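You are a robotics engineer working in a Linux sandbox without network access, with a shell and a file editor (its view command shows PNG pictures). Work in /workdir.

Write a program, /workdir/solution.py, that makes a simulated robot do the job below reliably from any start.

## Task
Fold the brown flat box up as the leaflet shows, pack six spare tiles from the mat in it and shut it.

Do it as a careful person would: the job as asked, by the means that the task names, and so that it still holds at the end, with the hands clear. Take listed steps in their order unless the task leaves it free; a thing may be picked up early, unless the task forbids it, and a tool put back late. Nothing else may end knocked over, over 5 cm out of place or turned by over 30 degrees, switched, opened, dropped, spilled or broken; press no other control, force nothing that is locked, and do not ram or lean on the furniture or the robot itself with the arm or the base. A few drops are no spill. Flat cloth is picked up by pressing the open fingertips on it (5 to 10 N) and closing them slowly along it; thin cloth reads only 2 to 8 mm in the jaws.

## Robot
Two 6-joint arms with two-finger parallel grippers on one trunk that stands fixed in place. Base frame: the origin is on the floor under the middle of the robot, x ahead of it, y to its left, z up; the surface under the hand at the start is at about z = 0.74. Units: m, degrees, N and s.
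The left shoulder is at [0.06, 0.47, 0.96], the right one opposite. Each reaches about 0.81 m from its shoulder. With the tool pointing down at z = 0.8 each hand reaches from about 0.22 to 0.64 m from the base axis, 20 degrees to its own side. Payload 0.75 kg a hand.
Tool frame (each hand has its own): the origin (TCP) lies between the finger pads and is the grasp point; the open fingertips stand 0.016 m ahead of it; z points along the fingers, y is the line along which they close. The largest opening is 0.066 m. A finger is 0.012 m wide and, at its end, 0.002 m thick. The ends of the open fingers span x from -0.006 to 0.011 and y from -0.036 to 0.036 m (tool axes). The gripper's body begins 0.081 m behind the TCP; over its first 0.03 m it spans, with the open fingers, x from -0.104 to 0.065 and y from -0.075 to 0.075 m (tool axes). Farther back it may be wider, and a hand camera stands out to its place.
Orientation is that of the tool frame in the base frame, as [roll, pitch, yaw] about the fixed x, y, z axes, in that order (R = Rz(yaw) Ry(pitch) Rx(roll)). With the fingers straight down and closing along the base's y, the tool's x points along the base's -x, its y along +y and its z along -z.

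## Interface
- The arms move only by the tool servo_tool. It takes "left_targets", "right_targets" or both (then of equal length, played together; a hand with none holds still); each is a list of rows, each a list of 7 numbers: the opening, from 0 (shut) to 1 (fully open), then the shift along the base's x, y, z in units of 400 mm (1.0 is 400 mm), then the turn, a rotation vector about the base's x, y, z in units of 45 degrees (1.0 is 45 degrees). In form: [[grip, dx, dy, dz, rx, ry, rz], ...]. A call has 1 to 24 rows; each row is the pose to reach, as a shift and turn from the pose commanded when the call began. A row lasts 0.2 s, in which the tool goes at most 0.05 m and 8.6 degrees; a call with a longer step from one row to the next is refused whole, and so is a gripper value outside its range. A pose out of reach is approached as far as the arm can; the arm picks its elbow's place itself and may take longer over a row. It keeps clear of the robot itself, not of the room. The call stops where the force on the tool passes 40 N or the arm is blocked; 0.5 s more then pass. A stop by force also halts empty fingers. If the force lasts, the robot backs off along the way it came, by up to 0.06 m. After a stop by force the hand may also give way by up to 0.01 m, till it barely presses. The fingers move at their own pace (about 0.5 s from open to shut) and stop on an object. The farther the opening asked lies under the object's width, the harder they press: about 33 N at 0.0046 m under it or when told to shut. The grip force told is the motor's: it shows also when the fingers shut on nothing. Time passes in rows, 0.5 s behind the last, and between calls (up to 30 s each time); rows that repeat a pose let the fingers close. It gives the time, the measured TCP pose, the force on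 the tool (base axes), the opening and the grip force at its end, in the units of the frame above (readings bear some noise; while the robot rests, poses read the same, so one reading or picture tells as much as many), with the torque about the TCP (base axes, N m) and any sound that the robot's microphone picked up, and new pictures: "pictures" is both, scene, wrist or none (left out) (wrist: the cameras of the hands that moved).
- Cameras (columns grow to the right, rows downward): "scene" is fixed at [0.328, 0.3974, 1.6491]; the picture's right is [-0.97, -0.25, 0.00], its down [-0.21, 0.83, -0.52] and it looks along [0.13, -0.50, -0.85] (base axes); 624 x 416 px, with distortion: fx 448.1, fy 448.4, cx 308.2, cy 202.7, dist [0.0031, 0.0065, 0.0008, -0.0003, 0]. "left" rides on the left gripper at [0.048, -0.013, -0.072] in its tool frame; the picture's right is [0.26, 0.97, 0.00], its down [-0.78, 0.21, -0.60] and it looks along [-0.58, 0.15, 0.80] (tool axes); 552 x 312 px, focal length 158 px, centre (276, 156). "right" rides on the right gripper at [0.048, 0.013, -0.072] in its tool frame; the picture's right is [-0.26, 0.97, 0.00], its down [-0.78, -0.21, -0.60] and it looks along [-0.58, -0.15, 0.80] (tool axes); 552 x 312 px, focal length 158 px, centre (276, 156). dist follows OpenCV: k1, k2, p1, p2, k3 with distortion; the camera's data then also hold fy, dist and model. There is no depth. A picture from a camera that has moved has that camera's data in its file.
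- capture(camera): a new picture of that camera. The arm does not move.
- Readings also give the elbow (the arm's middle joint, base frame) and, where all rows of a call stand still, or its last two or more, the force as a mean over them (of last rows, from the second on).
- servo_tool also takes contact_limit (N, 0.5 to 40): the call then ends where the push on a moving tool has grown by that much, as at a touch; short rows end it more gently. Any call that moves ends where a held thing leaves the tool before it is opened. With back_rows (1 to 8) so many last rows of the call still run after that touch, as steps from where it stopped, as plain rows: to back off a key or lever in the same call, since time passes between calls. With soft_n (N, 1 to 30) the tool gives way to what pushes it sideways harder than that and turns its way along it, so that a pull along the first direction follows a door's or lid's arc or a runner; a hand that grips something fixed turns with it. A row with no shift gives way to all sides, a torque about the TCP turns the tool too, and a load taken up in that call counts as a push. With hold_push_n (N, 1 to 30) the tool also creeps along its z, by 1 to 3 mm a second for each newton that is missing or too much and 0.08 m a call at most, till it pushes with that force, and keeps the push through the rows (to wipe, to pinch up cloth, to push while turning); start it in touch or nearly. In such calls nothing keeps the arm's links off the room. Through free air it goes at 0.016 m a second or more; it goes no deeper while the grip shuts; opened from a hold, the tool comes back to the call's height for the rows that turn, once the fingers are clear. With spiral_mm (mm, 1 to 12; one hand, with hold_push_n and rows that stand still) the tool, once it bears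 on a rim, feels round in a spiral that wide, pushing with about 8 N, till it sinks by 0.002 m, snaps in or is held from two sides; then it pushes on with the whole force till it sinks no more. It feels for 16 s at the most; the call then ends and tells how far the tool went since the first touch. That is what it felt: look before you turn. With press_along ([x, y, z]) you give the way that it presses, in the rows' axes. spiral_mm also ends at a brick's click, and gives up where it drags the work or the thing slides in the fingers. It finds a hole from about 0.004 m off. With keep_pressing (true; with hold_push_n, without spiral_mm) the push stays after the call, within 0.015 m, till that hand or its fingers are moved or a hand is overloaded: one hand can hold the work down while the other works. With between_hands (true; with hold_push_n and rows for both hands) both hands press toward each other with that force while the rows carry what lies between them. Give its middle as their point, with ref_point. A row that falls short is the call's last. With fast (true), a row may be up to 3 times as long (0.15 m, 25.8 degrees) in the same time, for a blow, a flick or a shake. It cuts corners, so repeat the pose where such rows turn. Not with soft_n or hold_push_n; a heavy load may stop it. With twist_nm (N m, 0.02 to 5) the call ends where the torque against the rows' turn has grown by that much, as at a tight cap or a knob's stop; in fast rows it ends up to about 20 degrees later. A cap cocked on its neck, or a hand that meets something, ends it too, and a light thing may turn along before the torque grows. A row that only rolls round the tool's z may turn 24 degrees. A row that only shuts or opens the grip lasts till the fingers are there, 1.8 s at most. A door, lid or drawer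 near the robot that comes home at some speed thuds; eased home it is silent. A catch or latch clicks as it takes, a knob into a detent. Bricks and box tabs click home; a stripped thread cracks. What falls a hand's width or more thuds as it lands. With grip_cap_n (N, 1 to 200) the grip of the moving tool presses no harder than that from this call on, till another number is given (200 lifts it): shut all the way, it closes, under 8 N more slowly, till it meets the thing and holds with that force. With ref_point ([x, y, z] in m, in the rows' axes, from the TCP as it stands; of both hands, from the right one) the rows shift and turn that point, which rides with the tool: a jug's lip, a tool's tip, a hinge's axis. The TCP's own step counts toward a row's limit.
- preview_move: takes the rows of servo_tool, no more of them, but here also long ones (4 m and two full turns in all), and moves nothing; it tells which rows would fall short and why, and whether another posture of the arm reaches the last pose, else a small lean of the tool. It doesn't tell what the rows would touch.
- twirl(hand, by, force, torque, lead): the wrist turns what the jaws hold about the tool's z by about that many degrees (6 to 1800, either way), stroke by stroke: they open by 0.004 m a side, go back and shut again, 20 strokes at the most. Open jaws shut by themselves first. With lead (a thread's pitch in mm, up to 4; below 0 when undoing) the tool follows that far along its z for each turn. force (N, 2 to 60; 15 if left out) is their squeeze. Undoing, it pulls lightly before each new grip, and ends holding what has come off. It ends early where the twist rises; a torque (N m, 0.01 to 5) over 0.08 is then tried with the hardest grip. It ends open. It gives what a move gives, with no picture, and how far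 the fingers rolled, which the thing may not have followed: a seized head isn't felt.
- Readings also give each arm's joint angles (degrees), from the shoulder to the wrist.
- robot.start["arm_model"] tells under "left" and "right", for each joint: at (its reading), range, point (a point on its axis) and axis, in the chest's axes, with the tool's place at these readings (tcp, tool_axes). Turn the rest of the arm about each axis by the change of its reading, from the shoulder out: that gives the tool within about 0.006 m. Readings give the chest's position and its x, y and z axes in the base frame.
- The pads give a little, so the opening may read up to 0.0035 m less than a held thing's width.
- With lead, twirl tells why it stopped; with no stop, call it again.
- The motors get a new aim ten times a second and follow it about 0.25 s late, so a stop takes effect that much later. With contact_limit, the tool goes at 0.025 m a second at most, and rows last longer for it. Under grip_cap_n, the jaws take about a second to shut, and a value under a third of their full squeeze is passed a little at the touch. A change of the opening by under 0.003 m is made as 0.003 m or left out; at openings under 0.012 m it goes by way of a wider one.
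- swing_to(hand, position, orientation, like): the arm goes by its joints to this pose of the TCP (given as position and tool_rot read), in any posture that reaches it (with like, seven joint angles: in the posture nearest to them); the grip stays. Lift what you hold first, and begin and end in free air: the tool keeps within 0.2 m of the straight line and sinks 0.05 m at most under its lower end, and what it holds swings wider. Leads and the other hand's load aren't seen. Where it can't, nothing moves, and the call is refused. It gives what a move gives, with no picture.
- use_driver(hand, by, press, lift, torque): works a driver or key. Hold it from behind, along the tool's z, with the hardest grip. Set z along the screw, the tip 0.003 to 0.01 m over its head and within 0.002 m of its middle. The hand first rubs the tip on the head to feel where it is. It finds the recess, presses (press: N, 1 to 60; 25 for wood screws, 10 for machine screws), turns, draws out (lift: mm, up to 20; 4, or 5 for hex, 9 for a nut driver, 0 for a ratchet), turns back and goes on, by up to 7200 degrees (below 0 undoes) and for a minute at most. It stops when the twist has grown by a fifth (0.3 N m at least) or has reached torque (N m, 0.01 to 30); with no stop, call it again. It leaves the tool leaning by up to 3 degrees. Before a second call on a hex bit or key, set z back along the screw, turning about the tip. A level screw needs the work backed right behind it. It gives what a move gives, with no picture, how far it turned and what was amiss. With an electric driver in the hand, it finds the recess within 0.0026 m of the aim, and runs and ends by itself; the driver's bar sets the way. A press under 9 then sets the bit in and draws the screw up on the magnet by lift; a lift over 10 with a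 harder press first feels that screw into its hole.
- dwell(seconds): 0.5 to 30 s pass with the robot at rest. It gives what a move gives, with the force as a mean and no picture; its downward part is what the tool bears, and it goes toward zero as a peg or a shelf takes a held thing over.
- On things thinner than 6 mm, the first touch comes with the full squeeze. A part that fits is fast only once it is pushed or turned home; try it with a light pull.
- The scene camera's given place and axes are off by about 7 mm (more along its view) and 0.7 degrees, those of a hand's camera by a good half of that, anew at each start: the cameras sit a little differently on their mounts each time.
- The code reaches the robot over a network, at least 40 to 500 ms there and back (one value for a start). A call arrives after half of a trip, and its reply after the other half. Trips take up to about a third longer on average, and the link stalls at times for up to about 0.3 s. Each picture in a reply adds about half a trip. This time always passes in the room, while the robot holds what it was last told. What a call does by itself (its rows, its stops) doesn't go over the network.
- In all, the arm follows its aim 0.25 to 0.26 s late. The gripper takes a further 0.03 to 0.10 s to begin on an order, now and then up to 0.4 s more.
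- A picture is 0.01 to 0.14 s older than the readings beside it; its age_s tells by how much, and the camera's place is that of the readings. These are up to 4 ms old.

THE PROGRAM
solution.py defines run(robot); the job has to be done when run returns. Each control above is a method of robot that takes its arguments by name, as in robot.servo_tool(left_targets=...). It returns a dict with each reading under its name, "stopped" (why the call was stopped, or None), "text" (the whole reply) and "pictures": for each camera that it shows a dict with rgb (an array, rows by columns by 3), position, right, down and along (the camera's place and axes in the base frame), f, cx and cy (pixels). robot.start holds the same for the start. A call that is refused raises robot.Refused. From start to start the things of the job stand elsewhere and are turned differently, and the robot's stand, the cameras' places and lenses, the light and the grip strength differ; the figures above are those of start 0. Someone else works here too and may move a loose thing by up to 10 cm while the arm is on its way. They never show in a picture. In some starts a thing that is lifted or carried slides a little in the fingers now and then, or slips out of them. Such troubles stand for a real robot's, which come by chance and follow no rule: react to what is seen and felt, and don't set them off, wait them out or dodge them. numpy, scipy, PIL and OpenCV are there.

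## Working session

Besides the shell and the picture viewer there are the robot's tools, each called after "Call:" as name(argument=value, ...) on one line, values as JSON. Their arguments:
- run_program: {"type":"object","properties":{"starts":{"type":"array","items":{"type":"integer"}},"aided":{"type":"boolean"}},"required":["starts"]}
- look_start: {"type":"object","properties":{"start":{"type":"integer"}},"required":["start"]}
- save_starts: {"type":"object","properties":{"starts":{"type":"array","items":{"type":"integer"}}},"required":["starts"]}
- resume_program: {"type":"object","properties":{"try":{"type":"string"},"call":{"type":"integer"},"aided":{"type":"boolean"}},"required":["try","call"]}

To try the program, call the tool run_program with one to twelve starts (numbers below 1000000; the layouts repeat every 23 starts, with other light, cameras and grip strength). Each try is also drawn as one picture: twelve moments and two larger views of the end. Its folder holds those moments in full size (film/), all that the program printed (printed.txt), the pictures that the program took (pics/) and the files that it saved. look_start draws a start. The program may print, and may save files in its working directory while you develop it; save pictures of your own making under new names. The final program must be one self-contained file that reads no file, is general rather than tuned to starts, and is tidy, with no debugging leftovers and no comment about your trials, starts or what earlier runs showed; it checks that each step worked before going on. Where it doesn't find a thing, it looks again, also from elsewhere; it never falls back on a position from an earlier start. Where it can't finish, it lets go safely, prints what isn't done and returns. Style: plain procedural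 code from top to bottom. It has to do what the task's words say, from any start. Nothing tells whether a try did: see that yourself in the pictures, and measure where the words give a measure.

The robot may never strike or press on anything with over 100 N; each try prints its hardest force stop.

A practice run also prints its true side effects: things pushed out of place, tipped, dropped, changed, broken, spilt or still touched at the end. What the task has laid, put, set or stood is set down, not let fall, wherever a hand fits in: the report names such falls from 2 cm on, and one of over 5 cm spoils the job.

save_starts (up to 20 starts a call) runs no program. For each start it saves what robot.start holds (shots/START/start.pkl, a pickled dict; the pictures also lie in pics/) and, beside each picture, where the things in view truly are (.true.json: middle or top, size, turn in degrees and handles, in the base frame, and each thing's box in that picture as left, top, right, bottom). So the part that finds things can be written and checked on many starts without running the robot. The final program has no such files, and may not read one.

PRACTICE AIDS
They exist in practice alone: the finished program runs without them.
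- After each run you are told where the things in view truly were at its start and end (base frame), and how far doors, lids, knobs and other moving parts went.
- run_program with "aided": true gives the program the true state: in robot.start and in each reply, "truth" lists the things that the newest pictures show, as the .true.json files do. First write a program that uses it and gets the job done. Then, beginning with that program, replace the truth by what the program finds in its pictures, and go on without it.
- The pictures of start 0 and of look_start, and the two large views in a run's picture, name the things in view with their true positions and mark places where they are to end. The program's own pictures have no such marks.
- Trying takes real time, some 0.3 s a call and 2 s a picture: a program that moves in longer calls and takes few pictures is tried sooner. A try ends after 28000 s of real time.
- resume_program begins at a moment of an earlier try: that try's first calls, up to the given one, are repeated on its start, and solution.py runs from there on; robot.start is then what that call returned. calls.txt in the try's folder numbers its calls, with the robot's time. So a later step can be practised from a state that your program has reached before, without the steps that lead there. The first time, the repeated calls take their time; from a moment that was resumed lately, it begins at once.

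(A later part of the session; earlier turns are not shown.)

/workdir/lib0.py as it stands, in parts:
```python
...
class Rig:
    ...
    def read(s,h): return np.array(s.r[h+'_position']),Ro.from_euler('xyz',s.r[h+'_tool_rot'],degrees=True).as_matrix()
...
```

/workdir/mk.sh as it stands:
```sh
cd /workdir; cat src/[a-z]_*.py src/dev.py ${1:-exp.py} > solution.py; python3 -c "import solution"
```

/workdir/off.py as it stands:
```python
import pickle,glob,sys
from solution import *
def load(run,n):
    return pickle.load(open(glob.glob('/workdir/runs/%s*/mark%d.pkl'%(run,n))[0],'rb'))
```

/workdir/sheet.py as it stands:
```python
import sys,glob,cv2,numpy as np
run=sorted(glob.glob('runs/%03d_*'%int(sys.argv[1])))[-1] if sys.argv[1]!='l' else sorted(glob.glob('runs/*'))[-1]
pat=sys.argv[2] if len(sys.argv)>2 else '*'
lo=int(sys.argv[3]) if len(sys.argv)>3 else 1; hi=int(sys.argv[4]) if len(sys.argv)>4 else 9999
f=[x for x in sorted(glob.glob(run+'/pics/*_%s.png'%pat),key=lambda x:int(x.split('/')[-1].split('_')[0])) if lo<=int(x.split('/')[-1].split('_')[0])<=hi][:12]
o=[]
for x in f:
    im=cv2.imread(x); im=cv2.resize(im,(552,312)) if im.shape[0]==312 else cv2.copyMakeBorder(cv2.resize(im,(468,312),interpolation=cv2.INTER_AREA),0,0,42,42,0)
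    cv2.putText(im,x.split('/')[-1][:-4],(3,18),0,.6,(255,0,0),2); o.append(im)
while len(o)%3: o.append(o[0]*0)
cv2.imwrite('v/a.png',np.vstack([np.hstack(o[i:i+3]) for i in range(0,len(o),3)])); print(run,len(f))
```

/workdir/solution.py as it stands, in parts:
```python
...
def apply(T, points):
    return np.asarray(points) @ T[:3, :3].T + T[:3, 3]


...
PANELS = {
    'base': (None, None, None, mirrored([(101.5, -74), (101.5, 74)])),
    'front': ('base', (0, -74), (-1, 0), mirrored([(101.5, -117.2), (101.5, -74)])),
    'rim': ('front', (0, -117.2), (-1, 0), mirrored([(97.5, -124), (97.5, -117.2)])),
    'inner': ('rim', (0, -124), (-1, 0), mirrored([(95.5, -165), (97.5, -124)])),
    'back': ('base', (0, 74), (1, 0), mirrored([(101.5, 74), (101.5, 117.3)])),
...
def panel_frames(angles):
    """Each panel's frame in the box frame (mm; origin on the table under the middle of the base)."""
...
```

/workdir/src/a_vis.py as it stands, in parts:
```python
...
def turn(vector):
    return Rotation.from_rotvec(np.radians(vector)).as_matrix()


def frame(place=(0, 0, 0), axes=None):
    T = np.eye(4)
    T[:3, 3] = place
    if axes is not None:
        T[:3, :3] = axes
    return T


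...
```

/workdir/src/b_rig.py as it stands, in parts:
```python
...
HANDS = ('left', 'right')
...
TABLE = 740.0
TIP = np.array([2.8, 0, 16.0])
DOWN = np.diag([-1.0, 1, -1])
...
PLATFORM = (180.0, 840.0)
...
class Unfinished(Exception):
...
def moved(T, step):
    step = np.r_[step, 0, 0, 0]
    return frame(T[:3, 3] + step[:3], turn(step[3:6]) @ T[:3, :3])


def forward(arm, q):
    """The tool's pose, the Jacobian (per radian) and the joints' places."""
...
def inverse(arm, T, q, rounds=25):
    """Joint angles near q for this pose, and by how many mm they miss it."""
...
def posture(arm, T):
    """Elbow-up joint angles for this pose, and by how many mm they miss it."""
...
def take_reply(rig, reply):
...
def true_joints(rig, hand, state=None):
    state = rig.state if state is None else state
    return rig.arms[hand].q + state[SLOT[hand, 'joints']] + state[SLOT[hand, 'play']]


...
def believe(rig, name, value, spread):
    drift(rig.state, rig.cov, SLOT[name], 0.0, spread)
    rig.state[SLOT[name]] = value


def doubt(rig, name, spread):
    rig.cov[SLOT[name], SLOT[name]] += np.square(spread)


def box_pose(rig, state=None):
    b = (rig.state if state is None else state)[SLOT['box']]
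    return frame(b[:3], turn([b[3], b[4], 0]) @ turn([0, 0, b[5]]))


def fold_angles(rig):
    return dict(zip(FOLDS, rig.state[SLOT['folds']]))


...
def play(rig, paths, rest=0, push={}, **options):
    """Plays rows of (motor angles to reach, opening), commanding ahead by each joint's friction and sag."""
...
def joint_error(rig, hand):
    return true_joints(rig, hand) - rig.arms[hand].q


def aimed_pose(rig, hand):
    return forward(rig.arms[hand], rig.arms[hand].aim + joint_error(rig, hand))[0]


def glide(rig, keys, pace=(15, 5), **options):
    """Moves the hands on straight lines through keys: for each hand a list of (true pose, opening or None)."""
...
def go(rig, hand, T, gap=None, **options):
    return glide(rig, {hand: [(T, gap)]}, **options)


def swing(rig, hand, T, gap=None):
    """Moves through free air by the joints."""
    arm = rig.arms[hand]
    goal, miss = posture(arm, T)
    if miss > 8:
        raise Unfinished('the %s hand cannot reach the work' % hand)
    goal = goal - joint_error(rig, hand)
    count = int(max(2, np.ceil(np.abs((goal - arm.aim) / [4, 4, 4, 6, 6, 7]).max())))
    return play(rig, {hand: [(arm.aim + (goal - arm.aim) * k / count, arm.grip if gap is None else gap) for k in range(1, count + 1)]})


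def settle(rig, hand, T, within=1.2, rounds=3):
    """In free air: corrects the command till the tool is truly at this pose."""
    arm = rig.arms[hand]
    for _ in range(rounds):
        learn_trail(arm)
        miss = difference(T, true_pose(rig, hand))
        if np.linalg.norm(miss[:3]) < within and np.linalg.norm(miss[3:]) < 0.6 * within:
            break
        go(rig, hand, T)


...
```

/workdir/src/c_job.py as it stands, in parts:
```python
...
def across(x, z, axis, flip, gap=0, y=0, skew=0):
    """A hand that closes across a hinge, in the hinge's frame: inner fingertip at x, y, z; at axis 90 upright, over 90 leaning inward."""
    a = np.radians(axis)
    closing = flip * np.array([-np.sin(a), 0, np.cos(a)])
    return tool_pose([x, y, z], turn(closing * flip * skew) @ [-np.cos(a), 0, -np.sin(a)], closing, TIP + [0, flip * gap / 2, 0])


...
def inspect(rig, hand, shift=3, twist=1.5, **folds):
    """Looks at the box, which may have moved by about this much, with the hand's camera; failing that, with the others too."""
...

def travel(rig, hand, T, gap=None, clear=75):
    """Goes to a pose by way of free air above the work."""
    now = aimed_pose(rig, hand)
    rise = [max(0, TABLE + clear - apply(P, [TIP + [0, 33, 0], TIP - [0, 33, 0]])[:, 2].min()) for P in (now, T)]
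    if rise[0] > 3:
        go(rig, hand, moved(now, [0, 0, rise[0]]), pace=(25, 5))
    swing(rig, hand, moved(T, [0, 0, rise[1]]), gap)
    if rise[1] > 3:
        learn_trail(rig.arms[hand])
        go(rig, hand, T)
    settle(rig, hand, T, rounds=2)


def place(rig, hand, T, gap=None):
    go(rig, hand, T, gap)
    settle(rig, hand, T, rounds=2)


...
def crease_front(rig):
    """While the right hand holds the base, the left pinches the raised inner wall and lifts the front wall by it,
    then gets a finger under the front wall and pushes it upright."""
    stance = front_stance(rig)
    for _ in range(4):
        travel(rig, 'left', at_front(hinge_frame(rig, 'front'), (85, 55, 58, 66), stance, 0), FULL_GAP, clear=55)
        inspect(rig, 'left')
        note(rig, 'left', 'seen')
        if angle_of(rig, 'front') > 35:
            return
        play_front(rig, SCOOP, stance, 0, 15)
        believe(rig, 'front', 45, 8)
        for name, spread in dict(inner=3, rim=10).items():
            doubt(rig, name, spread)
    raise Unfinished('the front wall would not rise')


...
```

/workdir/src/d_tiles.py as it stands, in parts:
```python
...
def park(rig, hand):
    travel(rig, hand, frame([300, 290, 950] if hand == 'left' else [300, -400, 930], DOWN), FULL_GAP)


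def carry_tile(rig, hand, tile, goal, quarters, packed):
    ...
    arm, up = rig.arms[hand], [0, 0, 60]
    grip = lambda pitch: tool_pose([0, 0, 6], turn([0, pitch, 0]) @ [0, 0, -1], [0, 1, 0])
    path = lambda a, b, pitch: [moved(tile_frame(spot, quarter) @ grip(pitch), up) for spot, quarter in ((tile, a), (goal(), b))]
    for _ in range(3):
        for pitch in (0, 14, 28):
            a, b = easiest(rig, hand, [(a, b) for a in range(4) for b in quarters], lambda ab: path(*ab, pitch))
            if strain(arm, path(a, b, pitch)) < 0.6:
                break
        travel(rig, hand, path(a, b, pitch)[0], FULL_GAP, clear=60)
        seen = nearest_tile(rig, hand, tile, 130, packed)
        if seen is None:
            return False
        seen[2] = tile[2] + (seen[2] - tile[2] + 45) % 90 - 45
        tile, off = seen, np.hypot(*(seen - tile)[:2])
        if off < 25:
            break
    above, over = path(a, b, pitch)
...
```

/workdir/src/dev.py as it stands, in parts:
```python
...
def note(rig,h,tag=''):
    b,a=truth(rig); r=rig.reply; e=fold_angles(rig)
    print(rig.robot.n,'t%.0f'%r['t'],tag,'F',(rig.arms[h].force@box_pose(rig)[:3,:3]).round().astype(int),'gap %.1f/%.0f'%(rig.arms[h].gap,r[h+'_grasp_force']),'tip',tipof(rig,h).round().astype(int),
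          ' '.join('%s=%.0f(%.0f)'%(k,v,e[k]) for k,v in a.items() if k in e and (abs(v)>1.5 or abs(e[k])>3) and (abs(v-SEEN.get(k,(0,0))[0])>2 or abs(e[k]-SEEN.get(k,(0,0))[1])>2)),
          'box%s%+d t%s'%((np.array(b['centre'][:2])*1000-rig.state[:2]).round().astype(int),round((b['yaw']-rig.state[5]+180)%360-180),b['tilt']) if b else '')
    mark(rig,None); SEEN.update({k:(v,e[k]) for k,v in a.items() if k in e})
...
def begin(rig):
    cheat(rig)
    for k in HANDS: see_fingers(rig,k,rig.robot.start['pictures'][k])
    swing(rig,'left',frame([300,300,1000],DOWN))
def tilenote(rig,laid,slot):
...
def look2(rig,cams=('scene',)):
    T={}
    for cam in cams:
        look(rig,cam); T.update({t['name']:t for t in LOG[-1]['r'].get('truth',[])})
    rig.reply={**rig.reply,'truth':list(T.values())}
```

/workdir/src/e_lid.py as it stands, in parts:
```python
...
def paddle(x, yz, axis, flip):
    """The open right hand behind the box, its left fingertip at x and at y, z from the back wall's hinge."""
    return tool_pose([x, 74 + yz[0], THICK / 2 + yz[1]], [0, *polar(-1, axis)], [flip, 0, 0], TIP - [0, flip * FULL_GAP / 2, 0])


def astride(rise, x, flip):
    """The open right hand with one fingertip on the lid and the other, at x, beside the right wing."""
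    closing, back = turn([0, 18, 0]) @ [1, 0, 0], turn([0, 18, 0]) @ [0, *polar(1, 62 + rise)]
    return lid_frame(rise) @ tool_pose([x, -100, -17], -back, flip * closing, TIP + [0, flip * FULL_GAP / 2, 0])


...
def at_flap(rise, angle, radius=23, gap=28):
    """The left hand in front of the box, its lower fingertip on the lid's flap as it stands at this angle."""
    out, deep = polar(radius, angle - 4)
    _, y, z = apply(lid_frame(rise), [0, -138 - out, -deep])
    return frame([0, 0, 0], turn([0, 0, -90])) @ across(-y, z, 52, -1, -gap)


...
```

```bash
cd /workdir; cat > exp.py <<'EOF'
RESUME=('066',726)
def experiment(rig):
    h='right'; B=lambda: box_pose(rig); f=-1
    N=lambda hand,tag:(look2(rig,('left','right')),note(rig,hand,tag))
    go(rig,h,B()@astride(17,97,f),66,pace=(4,4))
    swing(rig,'left',moved(B()@at_flap(20,0),B()[:3,:3]@[0,-25,35]),28)
    believe(rig,'lid',70,4); believe(rig,'wingL',88,.01); believe(rig,'wingR',88,.01); doubt(rig,'tuck',8)
    inspect(rig,'left',5,2); N(h,'seen')
    glide(rig,{h:[(B()@astride(17,110,f),66),(moved(B()@astride(17,110,f),[0,0,40]),66),(B()@paddle(-33,(40,90),62,f),66),(B()@paddle(-33,(30,30),62,f),66)]}); N(h,'right off')
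    inspect(rig,'left',3,1,lid=4,back=4)
    place(rig,h,B()@paddle(-33,(14,30),62,f)); go(rig,h,B()@paddle(-33,(5,30),62,f),pace=(4,4)); N(h,'backstop')
    place(rig,'left',B()@at_flap(20,0),28)
    glide(rig,{'left':[(B()@at_flap(20,a),28) for a in (25,50,75,95,110)]},pace=(5,4),push={'left':(B()[:3,:3]@[0,2,0],TIP)},rest=1); N('left','tuck in')
    glide(rig,{'left':[(B()@at_flap(e,a),28) for e,a in ((15,108),(10,102))]},pace=(4,4),push={'left':(B()[:3,:3]@[0,2,-2],TIP)},rest=1); N('left','e10')
    go(rig,'left',aimed_pose(rig,'left')@frame([0,0,-35])); N('left','left off')
    top=lambda z: B()@frame([0,0,0],turn([0,0,-90]))@across(45,z,56,-1)
    go(rig,'left',top(85),0); go(rig,'left',top(46),pace=(5,4),push={'left':([0,0,-6],TIP)},rest=2); N('left','pressed')
    go(rig,'left',top(100)); N('left','released')
    glide(rig,{h:[(B()@paddle(-33,(30,30),62,f),66),(B()@paddle(-33,(50,100),62,f),66)]}); N('left','clear')
    rig.robot.dwell(seconds=20); N('left','later')
EOF
sh mk.sh
```

```text
(no output)
```

Call:
resume_program(try="066_start12", call=726, aided=true)

```text
start 12: the program ran to its end; ended at 1408 s after 41 calls; force stops 0; side effects: tile box front is still touched; tile box lid is still touched; tile box flap is still touched; picture: runs/067_start12/film.png
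truly, at the start (base frame, m): brown flat box middle [0.406, -0.203, 0.741], turned -130.0 degrees; spare tile middle [0.325, 0.159, 0.757], turned -80.0 degrees; brown flat box inside top [0.408, -0.204, 0.743], turned -130.0 degrees; spare tile middle [0.494, 0.175, 0.757], turned -87.0 degrees; spare tile middle [0.333, 0.075, 0.757], turned -90.0 degrees; spare tile middle [0.418, 0.083, 0.757], turned -77.0 degrees; spare tile middle [0.41, 0.167, 0.757], turned -82.0 degrees; spare tile middle [0.502, 0.092, 0.757], turned -89.0 degrees; brown flat box front wall middle [0.333, -0.141, 0.741], turned to -0.0 degrees (shut 90.0, open 0.0); mat middle [0.414, 0.125, 0.744], turned -84.0 degrees; brown flat box wall top middle [0.314, -0.125, 0.741], turned to -0.0 degrees (shut 90.0, open 0.0); brown flat box inner wall middle [0.295, -0.11, 0.741], turned to 0.0 degrees (shut 90.0, open 0.0); brown flat box right front ear middle [0.252, -0.234, 0.741], turned to -0.0 degrees (shut 90.0, open 0.0); brown flat box left front ear middle [0.41, -0.046, 0.741], turned to -0.0 degrees (shut 90.0, open 0.0); brown flat box right side middle [0.327, -0.297, 0.741], turned to 0.0 degrees (shut 90.0, open 0.0); brown flat box left side middle [0.485, -0.109, 0.741], turned to 0.0 degrees (shut 90.0, open 0.0)
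truly, at the end (base frame, m): brown flat box middle [0.254, -0.166, 0.741], turned -93.0 degrees; spare tile middle [0.236, -0.223, 0.752], turned -93.0 degrees; spare tile middle [0.237, -0.165, 0.752], turned -93.0 degrees; spare tile middle [0.217, -0.103, 0.752], turned -91.0 degrees; spare tile middle [0.418, 0.083, 0.757], turned -77.0 degrees; spare tile middle [0.41, 0.167, 0.757], turned -82.0 degrees; spare tile middle [0.502, 0.092, 0.757], turned -89.0 degrees; brown flat box lid middle [0.287, -0.167, 0.834], turned to 51.9 degrees (shut 90.0, open 0.0); brown flat box lid flap middle [0.231, -0.164, 0.899], turned to -9.1 degrees (shut 90.0, open 0.0); brown flat box wall top middle [0.184, -0.162, 0.785], turned to 88.2 degrees (shut 90.0, open 0.0); brown flat box back wall middle [0.331, -0.17, 0.763], turned to 81.3 degrees (shut 90.0, open 0.0); brown flat box right lid wing middle [0.269, -0.265, 0.825], turned to 85.5 degrees (shut 90.0, open 0.0); brown flat box inner wall middle [0.187, -0.162, 0.764], turned to 90.9 degrees (shut 90.0, open 0.0); brown flat box left side middle [0.259, -0.064, 0.763], turned to 88.8 degrees (shut 90.0, open 0.0); brown flat box front wall middle [0.18, -0.162, 0.763], turned to 90.2 degrees (shut 90.0, open 0.0); brown flat box right side middle [0.249, -0.267, 0.763], turned to 89.3 degrees (shut 90.0, open 0.0)
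truly, parts that move: brown flat box front wall turns from 90 (shut) to 0 (open) degrees: -0 at the start, -0 to 90.6 on the way, 90.2 at the end; brown flat box wall top turns from 90 (shut) to 0 (open) degrees: -0 at the start, -0 to 89.8 on the way, 88.2 at the end; brown flat box inner wall turns from 90 (shut) to 0 (open) degrees: 0 at the start, 0 to 90.9 on the way, 90.9 at the end; brown flat box right front ear turns from 90 (shut) to 0 (open) degrees: -0 at the start, -0 to 89.5 on the way, 89.5 at the end; brown flat box left front ear turns from 90 (shut) to 0 (open) degrees: -0 at the start, -0 to -0 on the way, -0 at the end; brown flat box right side turns from 90 (shut) to 0 (open) degrees: 0 at the start, 0 to 89.4 on the way, 89.3 at the end; brown flat box left side turns from 90 (shut) to 0 (open) degrees: 0 at the start, 0 to 89.1 on the way, 88.8 at the end; brown flat box right lid wing turns from 90 (shut) to 0 (open) degrees: 85.4 at the start, 85.4 to 120.2 on the way, 85.5 at the end
   FIX 730 tuck 8 40
   FIX box 730
732 t1346 seen F [18 10 15] gap 66.0/0 tip [54 -9 64] wingR=120(88) sideR=89(89) lid=75(70) tuck=7(8) wingL=87(88) rim=90(90) front=89(90) back=85(90) box[0 0]+0 t0
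735 t1352 right off F [-2  1  1] gap 66.0/0 tip [  0 104  32] tuck=-4(8) bearR=88(84) wingL=71(88) back=76(90) lid=54(70) wingR=86(88) sideL=89(90) box[-34  25]+23 t0
   FIX 736 tuck -4 7
   FIX 736 back 75 88
   FIX box 736
741 t1358 backstop F [-5  4 -2] gap 66.0/0 tip [ 0 79 29] back=74(75) tuck=-4(-4) lid=51(61) bearL=88(83) box[-12   2]-1 t0
747 t1367 tuck in F [-14  -7  18] gap 29.4/5 tip [  2 -40 102] back=80(75) inner=89(90) box[-50  -3]+15 t0
  call 748 left hand out of reach, approached as far as the arm can: row 2 (row 2: the arm would meet the robot's body; short by 0.006 m and 0.0 degrees)
750 t1370 e10 F [-13  -7  21] gap 29.7/5 tip [  2 -40 102]  box[-50  -4]+15 t0
753 t1372 left off F [7 9 6] gap 29.4/5 tip [ -4 -60 107]  box[-51   7]+16 t9
  call 754 left hand out of reach, approached as far as the arm can: row 2 (row 2: the arm would meet the robot's body; short by 0.006 m and 1.0 degrees) | stopped in row 3 (left hand): the held thing left the tool; the commanded pose is now the measured one
  call 756 left hand out of reach, approached as far as the arm can: row 9 (row 9: the arm would meet the robot's body; short by 0.005 m and 0.0 degrees)
758 t1379 pressed F [-2 -1 33] gap 3.9/33 tip [ -1 -27 111] lid=55(61) back=76(75) box[-51  -1]+14 t0
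  call 759 left hand out of reach, approached as far as the arm can: row 2 (row 2: the arm would meet the robot's body; short by 0.012 m and 4.0 degrees)
761 t1381 released F [-12   2  20] gap 5.4/33 tip [ -1 -28 110]  box[-51  -2]+14 t0
764 t1384 clear F [-7  2 26] gap 6.0/34 tip [  0 -30 110]  box[-51  -2]+14 t0
767 t1384 later F [-7  2 26] gap 6.0/34 tip [  0 -30 110] lid=52(61) back=81(75) box[-51  -3]+13 t0
MARK 767 end
```

```bash
cd /workdir
python3 - <<'EOF'
s=open('/workdir/src/b_rig.py').read()
a=s.index('def swing('); b=s.index('def settle(')
s=s[:a]+s[b:]
s+='''

# ---------------------------------------------------------------- ways through free air
FINGER = np.array([2, 12, 24, 38, 54, 72.0])
BODY = np.array([(0, y, -100, 28) for y in (-52, -25, 0, 25, 52)] + [(-45, 0, -105, 28), (-78, 0, -105, 28), (48, 0, -85, 22), (0, 0, -145, 42), (0, 0, -190, 42)])
DETOURS = ((0, 0), (0, 45), (45, 0), (45, 55), (0, 110), (80, 120), (40, 190))
LEAFLET_X = 640.0
ROOM = 22.0


def arm_balls(arm, q, gap):
    """Balls that cover the hand and the forearm: rows of x, y, z and radius."""
    T, _, points = forward(arm, q)
    fingers = [np.c_[2.8 - 0.07 * FINGER, side * (gap / 2 + 0.5 + 0.23 * np.minimum(FINGER, 45)), 16 - FINGER, 4.5 + 0.28 * FINGER] for side in (-1, 1)]
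    hand = np.vstack(fingers + [BODY])
    forearm = np.linspace(apply(T, [0, 0, -190]), points[2], 5)[1:]
    return np.vstack([np.c_[apply(T, hand[:, :3]), hand[:, 3]], np.c_[forearm, [45] * 4]])


def crowding(rig, hand, path, gap):
    """How much a path of joint angles comes too near the box, the table and what stands on it, the platform or the other arm."""
    if not len(path):
        return 0.0
    balls = np.array([arm_balls(rig.arms[hand], q, gap) for q in path])
    p, other = balls[..., :3], HANDS[hand == 'left']
    apart = [p[..., 2] - TABLE - 22, np.maximum(p[..., 0] - PLATFORM[0] + 20, p[..., 2] - PLATFORM[1] + 10), np.maximum(LEAFLET_X + ROOM - p[..., 0], p[..., 2] - 1100)]
    for ball in arm_balls(rig.arms[other], true_joints(rig, other), rig.arms[other].gap):
        apart.append(np.linalg.norm(p - ball[:3], axis=-1) - ball[3])
    for name, T in panel_frames(fold_angles(rig)).items():
        local, corners = apply(np.linalg.inv(box_pose(rig) @ T), p), np.array(PANELS[name][3], float)
        ways = np.roll(corners, -1, 0) - corners
        outward = ways[:, ::-1] * (1, -1) / np.linalg.norm(ways, axis=1)[:, None]
        beside = (local[..., :2] @ outward.T - (corners * outward).sum(1)).max(-1)
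        apart.append(np.hypot(np.maximum(beside, 0), local[..., 2]))
    return float((np.maximum(0, ROOM - (np.min(apart, 0) - balls[..., 3]).min(1)) ** 2).sum())


def by_joints(a, b):
    return np.linspace(a, b, int(np.ceil(np.abs((b - a) / [4, 4, 4, 6, 6, 7]).max())) + 1)[1:]


def detours(rig, hand, q, gap):
    """Straight ways out from a posture, back along the tool and up: each as (cost, joint angles on the way)."""
    arm = rig.arms[hand]
    T, ways = forward(arm, q)[0], []
    for back, rise in DETOURS:
        path, miss, corners = [q], 0, np.cumsum([[0, 0, 0], -back * T[:3, 2], [0, 0, rise]], 0)
        for a, b in zip(corners, corners[1:]):
            for shift in np.linspace(a, b, int(np.ceil(np.linalg.norm(b - a) / 18)) + 1)[1:]:
                new, off = inverse(arm, moved(T, shift), path[-1])
                miss = max(miss, off, np.abs(new - path[-1]).max() / 5)
                path.append(new)
        if miss < 4:
            ways.append((len(path) + 0.2 * crowding(rig, hand, path[1:], gap), path))
    return ways


def travel(rig, hand, T, gap=None):
    """Goes to a pose by the shortest way that keeps clear of things."""
    arm, error = rig.arms[hand], joint_error(rig, hand)
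    gap = arm.grip if gap is None else gap
    goal, miss = posture(arm, T)
    if miss > 8:
        raise Unfinished('the %s hand cannot reach the work' % hand)
    ins = detours(rig, hand, goal, gap)
    plans = [(a + b + len(by_joints(out[-1], into[-1])), out, into) for a, out in detours(rig, hand, arm.aim + error, arm.gap) for b, into in ins]
    best = (np.inf,)
    for cost, out, into in sorted(plans, key=lambda plan: plan[0]):
        if cost < best[0]:
            middle = by_joints(out[-1], into[-1])
            cost += 0.2 * crowding(rig, hand, middle[:-1], gap)
            best = min(best, (cost, [(q, arm.grip) for q in out[1:]] + [(q, gap) for q in (*middle, *into[-2::-1], goal)]), key=lambda plan: plan[0])
    play(rig, {hand: [(q - error, opening) for q, opening in best[1]]})
    settle(rig, hand, T, rounds=2)
    return best
'''
open('/workdir/src/b_rig.py','w').write(s)
s=open('/workdir/src/c_job.py').read()
a=s.index('def travel('); b=s.index('def place(')
s=s[:a]+s[b:]
s=s.replace(', clear=55','')
open('/workdir/src/c_job.py','w').write(s)
s=open('/workdir/src/d_tiles.py').read().replace(', clear=60','')
open('/workdir/src/d_tiles.py','w').write(s)
s=open('/workdir/src/dev.py').read().replace("swing(rig,'left',frame([300,300,1000],DOWN))","park(rig,'left')")
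open('/workdir/src/dev.py','w').write(s)
EOF
sh mk.sh
cat > /tmp/a.py <<'EOF'
import sys; sys.path.insert(0,'/workdir')
import solution, time
from off import *
solution.play=lambda *a,**k: None; solution.settle=lambda *a,**k: None
rig=load('066',726); B=box_pose(rig)
believe(rig,'back',90,1);believe(rig,'lid',62,1); believe(rig,'tuck',28,1)
t=time.time()
c,p=travel(rig,'left',moved(B@at_flap(20,0),B[:3,:3]@[0,-25,35]),28); print(time.time()-t,c,len(p))
for q,g in p: print(q,apply(np.linalg.inv(B)@forward(rig.arms['left'],q)[0],TIP),round(crowding(rig,'left',[q],g)))
print([crowding(rig,'left',[q],28) for q in by_joints(rig.arms['left'].q,p[-1][0])])
EOF
python3 /tmp/a.py
```

```text
0.11668562889099121 40.0 39
[  46.    44.    81.2   82.7   34.6 -106.5] [-114.2  -76.2  104.7] 0
[  45.1   41.5   84.2   83.1   35.3 -107.7] [-121.3  -86.8  112.6] 0
[  44.    39.2   87.    83.2   36.1 -108.7] [-128.4  -97.3  120.6] 0
[  44.    37.6   86.8   80.8   36.3 -105.7] [-128.4  -97.3  134.4] 0
[  44.    36.1   86.4   78.4   36.7 -102.7] [-128.4  -97.3  148.1] 0
[ 44.   34.7  86.   76.   37.1 -99.7] [-128.4  -97.3  161.9] 0
[ 44.   33.4  85.4  73.6  37.6 -96.6] [-128.4  -97.3  175.6] 0
[ 44.9  33.6  84.9  70.6  37.5 -89.7] [-121.3  -99.1  171.4] 0
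[ 45.7  33.8  84.5  67.7  37.4 -82.8] [-114.5 -100.9  167.2] 0
[ 46.6  33.9  84.   64.7  37.3 -75.9] [-108.2 -102.6  163.2] 0
[ 47.4  34.1  83.6  61.8  37.2 -69. ] [-102.2 -104.3  159.3] 0
[ 48.2  34.3  83.1  58.9  37.1 -62.1] [ -96.5 -105.9  155.6] 0
[ 49.1  34.4  82.6  55.9  37.  -55.2] [ -91.1 -107.4  152. ] 0
[ 49.9  34.6  82.2  53.   36.9 -48.2] [ -86.1 -108.8  148.6] 0
[ 50.8  34.8  81.7  50.   36.8 -41.3] [ -81.3 -110.1  145.5] 0
[ 51.6  34.9  81.3  47.1  36.7 -34.4] [ -76.8 -111.3  142.5] 0
[ 52.5  35.1  80.8  44.1  36.6 -27.5] [ -72.5 -112.3  139.7] 0
[ 53.3  35.3  80.4  41.2  36.5 -20.6] [ -68.5 -113.1  137.2] 0
[ 54.1  35.4  79.9  38.2  36.4 -13.7] [ -64.7 -113.7  134.9] 0
[55.  35.6 79.5 35.3 36.3 -6.8] [ -61.  -114.2  132.8] 0
[55.8 35.8 79.  32.4 36.2  0.1] [ -57.5 -114.4  131. ] 0
[56.7 35.9 78.6 29.4 36.1  7.1] [ -54.2 -114.5  129.5] 0
[57.5 36.1 78.1 26.5 36.  14. ] [ -50.9 -114.3  128.2] 0
[58.4 36.3 77.7 23.5 35.9 20.9] [ -47.8 -114.   127.2] 0
[59.2 36.4 77.2 20.6 35.8 27.8] [ -44.7 -113.4  126.5] 0
[60.1 36.6 76.8 17.6 35.7 34.7] [ -41.6 -112.6  126. ] 0
[60.9 36.8 76.3 14.7 35.6 41.6] [ -38.6 -111.7  125.9] 0
[61.7 36.9 75.8 11.8 35.5 48.5] [ -35.6 -110.5  126.1] 0
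[62.6 37.1 75.4  8.8 35.4 55.5] [ -32.5 -109.1  126.6] 0
[63.4 37.3 74.9  5.9 35.3 62.4] [ -29.4 -107.6  127.4] 0
[64.3 37.4 74.5  2.9 35.2 69.3] [ -26.2 -105.9  128.5] 0
[65.1 37.6 74.  -0.  35.1 76.2] [ -22.9 -104.1  129.9] 0
[66.  37.8 73.6 -3.  35.  83.1] [ -19.5 -102.1  131.6] 0
[66.8 37.9 73.1 -5.9 34.9 90. ] [ -15.9 -100.   133.6] 0
[67.7 38.1 72.7 -8.9 34.8 96.9] [-12.2 -97.8 136. ] 0
[ 68.5  38.3  72.2 -11.8  34.7 103.9] [ -8.4 -95.5 138.7] 0
[ 69.3  38.4  71.8 -14.7  34.6 110.8] [ -4.3 -93.1 141.7] 0
[ 70.2  38.6  71.3 -17.7  34.5 117.7] [  0.  -90.7 145. ] 0
[ 70.2  38.6  71.3 -17.7  34.5 117.7] [  0.  -90.7 145. ] 0
[492.56093049924687, 449.8160620622338, 425.67083748576806, 388.7341965269977, 346.42780188387025, 325.9152010134188, 413.5624189448189, 412.7515465073244, 330.1343996143981, 227.15909771752777, 156.4278558208228, 141.71220243223493, 131.17719242608445, 124.36667778480252, 120.81927683052224, 120.03236872885542, 121.38513521616602, 124.02393949017484, 132.11109635720987, 154.96909283509106, 180.21503165927626, 203.8261764145681, 218.7421622442948, 216.0354990872373, 189.75394783481394, 142.50620013178954, 85.50335390108091, 33.916215318993046, 3.1770675555836183, 0.0, 0.0, 0.0, 0.0]
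```

```bash
cd /workdir; python3 - <<'EOF'
s=open('exp.py').read()
s=s.replace("""    swing(rig,'left',moved(B()@at_flap(20,0),B()[:3,:3]@[0,-25,35]),28)
    believe(rig,'lid',70,4); believe(rig,'wingL',88,.01); believe(rig,'wingR',88,.01); doubt(rig,'tuck',8)
""","""    believe(rig,'lid',70,4); believe(rig,'wingL',88,.01); believe(rig,'wingR',88,.01); believe(rig,'tuck',30,8)
    travel(rig,'left',moved(B()@at_flap(20,0),B()[:3,:3]@[0,-25,35]),28)
""")
open('exp.py','w').write(s)
EOF
sh mk.sh
```

```text
(no output)
```

Call:
resume_program(try="066_start12", call=726, aided=true)

```text
start 12: the program ran to its end; ended at 1411 s after 42 calls; force stops 0; side effects: none; picture: runs/068_start12/film.png
truly, at the start (base frame, m): brown flat box middle [0.406, -0.203, 0.741], turned -130.0 degrees; spare tile middle [0.325, 0.159, 0.757], turned -80.0 degrees; brown flat box inside top [0.408, -0.204, 0.743], turned -130.0 degrees; spare tile middle [0.494, 0.175, 0.757], turned -87.0 degrees; spare tile middle [0.333, 0.075, 0.757], turned -90.0 degrees; spare tile middle [0.418, 0.083, 0.757], turned -77.0 degrees; spare tile middle [0.41, 0.167, 0.757], turned -82.0 degrees; spare tile middle [0.502, 0.092, 0.757], turned -89.0 degrees; brown flat box front wall middle [0.333, -0.141, 0.741], turned to -0.0 degrees (shut 90.0, open 0.0); mat middle [0.414, 0.125, 0.744], turned -84.0 degrees; brown flat box wall top middle [0.314, -0.125, 0.741], turned to -0.0 degrees (shut 90.0, open 0.0); brown flat box inner wall middle [0.295, -0.11, 0.741], turned to 0.0 degrees (shut 90.0, open 0.0); brown flat box right front ear middle [0.252, -0.234, 0.741], turned to -0.0 degrees (shut 90.0, open 0.0); brown flat box left front ear middle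 [0.41, -0.046, 0.741], turned to -0.0 degrees (shut 90.0, open 0.0); brown flat box right side middle [0.327, -0.297, 0.741], turned to 0.0 degrees (shut 90.0, open 0.0); brown flat box left side middle [0.485, -0.109, 0.741], turned to 0.0 degrees (shut 90.0, open 0.0)
truly, at the end (base frame, m): brown flat box middle [0.388, -0.116, 0.741], turned -112.0 degrees; spare tile middle [0.353, -0.166, 0.752], turned -111.0 degrees; brown flat box inside top [0.389, -0.117, 0.743], turned -112.0 degrees; spare tile middle [0.372, -0.113, 0.752], turned -111.0 degrees; spare tile middle [0.395, -0.059, 0.752], turned -112.0 degrees; spare tile middle [0.418, 0.083, 0.757], turned -77.0 degrees; spare tile middle [0.502, 0.092, 0.757], turned -89.0 degrees; brown flat box right lid wing middle [0.432, -0.24, 0.847], turned to 85.5 degrees (shut 90.0, open 0.0); brown flat box wall top middle [0.322, -0.09, 0.785], turned to 89.7 degrees (shut 90.0, open 0.0); brown flat box lid middle [0.484, -0.155, 0.844], turned to 38.1 degrees (shut 90.0, open 0.0); brown flat box inner wall middle [0.325, -0.091, 0.763], turned to 89.3 degrees (shut 90.0, open 0.0); brown flat box front wall middle [0.319, -0.089, 0.763], turned to 89.3 degrees (shut 90.0, open 0.0); brown flat box lid flap middle [0.478, -0.153, 0.928], turned to 28.1 degrees (shut 90.0, open 0.0); brown flat box right back ear middle [0.426, -0.215, 0.763], turned to 86.2 degrees (shut 90.0, open 0.0); brown flat box right side middle [0.35, -0.211, 0.763], turned to 89.4 degrees (shut 90.0, open 0.0); brown flat box back wall middle [0.469, -0.149, 0.758], turned to 50.3 degrees (shut 90.0, open 0.0)
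truly, parts that move: brown flat box front wall turns from 90 (shut) to 0 (open) degrees: -0 at the start, -0 to 89.3 on the way, 89.3 at the end; brown flat box wall top turns from 90 (shut) to 0 (open) degrees: -0 at the start, -0 to 89.8 on the way, 89.7 at the end; brown flat box inner wall turns from 90 (shut) to 0 (open) degrees: 0 at the start, 0 to 89.3 on the way, 89.3 at the end; brown flat box right front ear turns from 90 (shut) to 0 (open) degrees: -0 at the start, -0 to -0 on the way, -0 at the end; brown flat box left front ear turns from 90 (shut) to 0 (open) degrees: -0 at the start, -0 to -0 on the way, -0 at the end; brown flat box right side turns from 90 (shut) to 0 (open) degrees: 0 at the start, 0 to 89.4 on the way, 89.4 at the end; brown flat box left side turns from 90 (shut) to 0 (open) degrees: 0 at the start, 0 to 89.1 on the way, 89 at the end; brown flat box right lid wing turns from 90 (shut) to 0 (open) degrees: 104.3 at the start, 85.5 to 104.3 on the way, 85.5 at the end
734 t1348 seen F [0 0 3] gap 66.0/0 tip [ 67 -13  67] wingR=87(88) sideR=89(89) tuck=28(34) lid=70(71) front=89(90) back=91(90) box[ 0 -1]-1 t0
737 t1355 right off F [-1  1  3] gap 66.0/0 tip [ -1 106  32] bearR=86(84) back=53(90) lid=41(71) rim=90(90) bearL=86(83) box[29 27]+14 t0
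   FIX 738 back 53 90
   FIX 738 lid 41 71
   FIX box 738
744 t1362 backstop F [-4  5 -2] gap 66.0/0 tip [ 1 80 28] back=56(53) lid=40(41) tuck=28(29) box[ 0 44]+16 t0
749 t1370 tuck in F [-4 -6  0] gap 27.9/0 tip [ -7 -39  85] inner=89(90) box[ 0 44]+16 t0
752 t1374 e10 F [1 1 2] gap 27.9/0 tip [ -4 -51  50] sideL=89(90) box[ 0 44]+16 t0
755 t1376 left off F [ 3  5 -3] gap 27.9/0 tip [  0 -72  80]  box[ 0 44]+16 t0
759 t1382 pressed F [0 0 0] gap 0.0/26 tip [ -6 -52  28]  box[ 0 44]+17 t0
762 t1385 released F [ 1 -1 -2] gap 0.0/26 tip [ -2 -46  93]  box[ 0 44]+17 t1
765 t1388 clear F [ 1  1 -2] gap 0.0/26 tip [ -2 -45  94] back=50(53) box[ 1 45]+17 t0
768 t1388 later F [ 1  1 -2] gap 0.0/26 tip [ -2 -45  94]  box[ 1 45]+17 t0
MARK 768 end
```

```bash
cd /workdir
cat > exp.py <<'EOF'
RESUME=('068',734)
def experiment(rig):
    h='right'; B=lambda: box_pose(rig); f=-1
    N=lambda hand,tag:(look2(rig,('left','right')),note(rig,hand,tag))
    place(rig,'left',B()@at_flap(20,0),28)
    glide(rig,{'left':[(B()@at_flap(20,a),28) for a in (25,50)]},pace=(5,4),rest=1); N('left','left on')
    glide(rig,{h:[(B()@astride(17,110,f),66),(moved(B()@astride(17,110,f),[0,0,25]),66),(B()@paddle(-33,(40,90),62,f),66),(B()@paddle(-33,(30,30),62,f),66)]}); N(h,'right off')
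    place(rig,h,B()@paddle(-33,(14,30),62,f)); go(rig,h,B()@paddle(-33,(5,30),62,f),pace=(4,4)); N(h,'backstop')
    glide(rig,{'left':[(B()@at_flap(20,a),28) for a in (75,95,104)]},pace=(5,4),push={'left':(B()[:3,:3]@[0,2,0],TIP)},rest=1); N('left','tuck in')
    glide(rig,{'left':[(B()@at_flap(e,a),28) for e,a in ((15,102),(10,98))]},pace=(4,4),push={'left':(B()[:3,:3]@[0,2,-2],TIP)},rest=1); N('left','e10')
    two=lambda y,z,gap: (B()@frame([0,0,0],turn([0,0,-90]))@across(-y,z,52,-1,gap),gap)
    glide(rig,{'left':[two(-45,67,28),two(-56,68,28),two(-54,60,45)]},pace=(4,4)); N('left','shifted')
    go(rig,'left',*two(-54,46,45),pace=(4,4),push={'left':([0,0,-6],TIP)},rest=2); N('left','pressed')
    go(rig,'left',*two(-54,52,45),pace=(3,4),rest=2); N('left','eased')
    go(rig,'left',*two(-60,100,45)); N('left','released')
    glide(rig,{h:[(B()@paddle(-33,(30,30),62,f),66),(B()@paddle(-33,(50,100),62,f),66)]}); N('left','clear')
    take_reply(rig,rig.robot.dwell(seconds=20)); N('left','later')
EOF
sh mk.sh
```

```text
(no output)
```

Call:
resume_program(try="068_start12", call=734, aided=true)

```text
start 12: the program ran to its end; ended at 1412 s after 37 calls; force stops 0; side effects: tile box flap is still touched; picture: runs/069_start12/film.png
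truly, at the start (base frame, m): brown flat box middle [0.406, -0.203, 0.741], turned -130.0 degrees; spare tile middle [0.325, 0.159, 0.757], turned -80.0 degrees; brown flat box inside top [0.408, -0.204, 0.743], turned -130.0 degrees; spare tile middle [0.494, 0.175, 0.757], turned -87.0 degrees; spare tile middle [0.333, 0.075, 0.757], turned -90.0 degrees; spare tile middle [0.418, 0.083, 0.757], turned -77.0 degrees; spare tile middle [0.41, 0.167, 0.757], turned -82.0 degrees; spare tile middle [0.502, 0.092, 0.757], turned -89.0 degrees; brown flat box front wall middle [0.333, -0.141, 0.741], turned to -0.0 degrees (shut 90.0, open 0.0); mat middle [0.414, 0.125, 0.744], turned -84.0 degrees; brown flat box wall top middle [0.314, -0.125, 0.741], turned to -0.0 degrees (shut 90.0, open 0.0); brown flat box inner wall middle [0.295, -0.11, 0.741], turned to 0.0 degrees (shut 90.0, open 0.0); brown flat box right front ear middle [0.252, -0.234, 0.741], turned to -0.0 degrees (shut 90.0, open 0.0); brown flat box left front ear middle [0.41, -0.046, 0.741], turned to -0.0 degrees (shut 90.0, open 0.0); brown flat box right side middle [0.327, -0.297, 0.741], turned to 0.0 degrees (shut 90.0, open 0.0); brown flat box left side middle [0.485, -0.109, 0.741], turned to 0.0 degrees (shut 90.0, open 0.0)
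truly, at the end (base frame, m): brown flat box middle [0.357, -0.185, 0.741], turned -143.0 degrees; spare tile middle [0.301, -0.208, 0.752], turned -143.0 degrees; spare tile middle [0.345, -0.172, 0.752], turned -143.0 degrees; spare tile middle [0.392, -0.138, 0.752], turned -144.0 degrees; spare tile middle [0.418, 0.083, 0.757], turned -77.0 degrees; spare tile middle [0.502, 0.092, 0.757], turned -89.0 degrees; brown flat box lid flap middle [0.319, -0.134, 0.841], turned to 36.1 degrees (shut 90.0, open 0.0); brown flat box wall top middle [0.314, -0.128, 0.785], turned to 89.7 degrees (shut 90.0, open 0.0); brown flat box front wall middle [0.312, -0.126, 0.763], turned to 89.3 degrees (shut 90.0, open 0.0); brown flat box inner wall middle [0.316, -0.131, 0.763], turned to 89.4 degrees (shut 90.0, open 0.0); brown flat box lid middle [0.366, -0.198, 0.814], turned to 69.2 degrees (shut 90.0, open 0.0); brown flat box back wall middle [0.402, -0.246, 0.763], turned to 85.0 degrees (shut 90.0, open 0.0); brown flat box right back ear middle [0.337, -0.289, 0.763], turned to 89.1 degrees (shut 90.0, open 0.0); brown flat box right lid wing middle [0.282, -0.249, 0.801], turned to 87.0 degrees (shut 90.0, open 0.0); brown flat box left side middle [0.438, -0.124, 0.763], turned to 89.1 degrees (shut 90.0, open 0.0); brown flat box right side middle [0.275, -0.246, 0.763], turned to 89.4 degrees (shut 90.0, open 0.0)
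truly, parts that move: brown flat box front wall turns from 90 (shut) to 0 (open) degrees: -0 at the start, -0 to 90.8 on the way, 89.3 at the end; brown flat box wall top turns from 90 (shut) to 0 (open) degrees: -0 at the start, -0 to 89.8 on the way, 89.7 at the end; brown flat box inner wall turns from 90 (shut) to 0 (open) degrees: 0 at the start, 0 to 89.4 on the way, 89.4 at the end; brown flat box right front ear turns from 90 (shut) to 0 (open) degrees: -0 at the start, -0 to -0 on the way, -0 at the end; brown flat box left front ear turns from 90 (shut) to 0 (open) degrees: -0 at the start, -0 to -0 on the way, -0 at the end; brown flat box right side turns from 90 (shut) to 0 (open) degrees: 0 at the start, 0 to 89.4 on the way, 89.4 at the end; brown flat box left side turns from 90 (shut) to 0 (open) degrees: 0 at the start, 0 to 89.1 on the way, 89.1 at the end; brown flat box right lid wing turns from 90 (shut) to 0 (open) degrees: 104.3 at the start, 87 to 104.3 on the way, 87 at the end
739 t1354 left on F [-1 -5  1] gap 27.9/0 tip [  1 -65  93] tuck=38(34) wingR=87(88) sideR=89(89) lid=71(71) front=89(90) back=90(90) box[ 0 -1]-1 t0
742 t1360 right off F [-1  0  2] gap 66.0/0 tip [  0 104  31] sideL=89(90) box[ 0 -1]-1 t0
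747 t1365 backstop F [-4  5 -3] gap 66.0/0 tip [ 0 81 32] wingL=87(88) box[ 0 -1]-1 t0
750 t1369 tuck in F [ -3 -14   4] gap 28.8/2 tip [ -2 -42  90] back=85(90) lid=80(71) box[ 0 -1]-1 t0
753 t1373 e10 F [-2 -1  7] gap 27.6/0 tip [ -2 -49  62] back=91(90) tuck=22(34) lid=87(71) box[ 0 -1]-1 t0
756 t1376 shifted F [ 1  5 13] gap 43.5/0 tip [  2 -63  60] tuck=36(34) box[-1  2]+0 t0
759 t1380 pressed F [-3 -9 25] gap 43.2/0 tip [  2 -63  60]  box[-1  2]+0 t0
762 t1383 eased F [0 4 5] gap 44.1/0 tip [  2 -63  60]  box[-1  2]+0 t0
765 t1386 released F [ 2  6 -2] gap 44.7/0 tip [  0 -77  84] back=88(90) rim=90(90) lid=69(71) box[-1  3]+0 t0
768 t1389 clear F [ 1  5 -3] gap 45.0/1 tip [  1 -78  84]  box[-1  3]+0 t0
771 t1411 later F [ 2  1 -1] gap 45.0/0 tip [  2 -78  89] back=85(90) box[-1  3]+0 t0
MARK 771 end
```

```bash
cd /workdir; ls runs/069_start12/pics | grep png | tr '\n' ' '; python3 sheet.py l 'left' 0 999
```

```text
810_right.png 814_left.png 815_right.png 817_left.png 818_right.png 822_left.png 823_right.png 825_left.png 826_right.png 828_left.png 829_right.png 831_left.png 832_right.png 834_left.png 835_right.png 837_left.png 838_right.png 840_left.png 841_right.png 843_left.png 844_right.png 847_left.png 848_right.png runs/069_start12 11
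```

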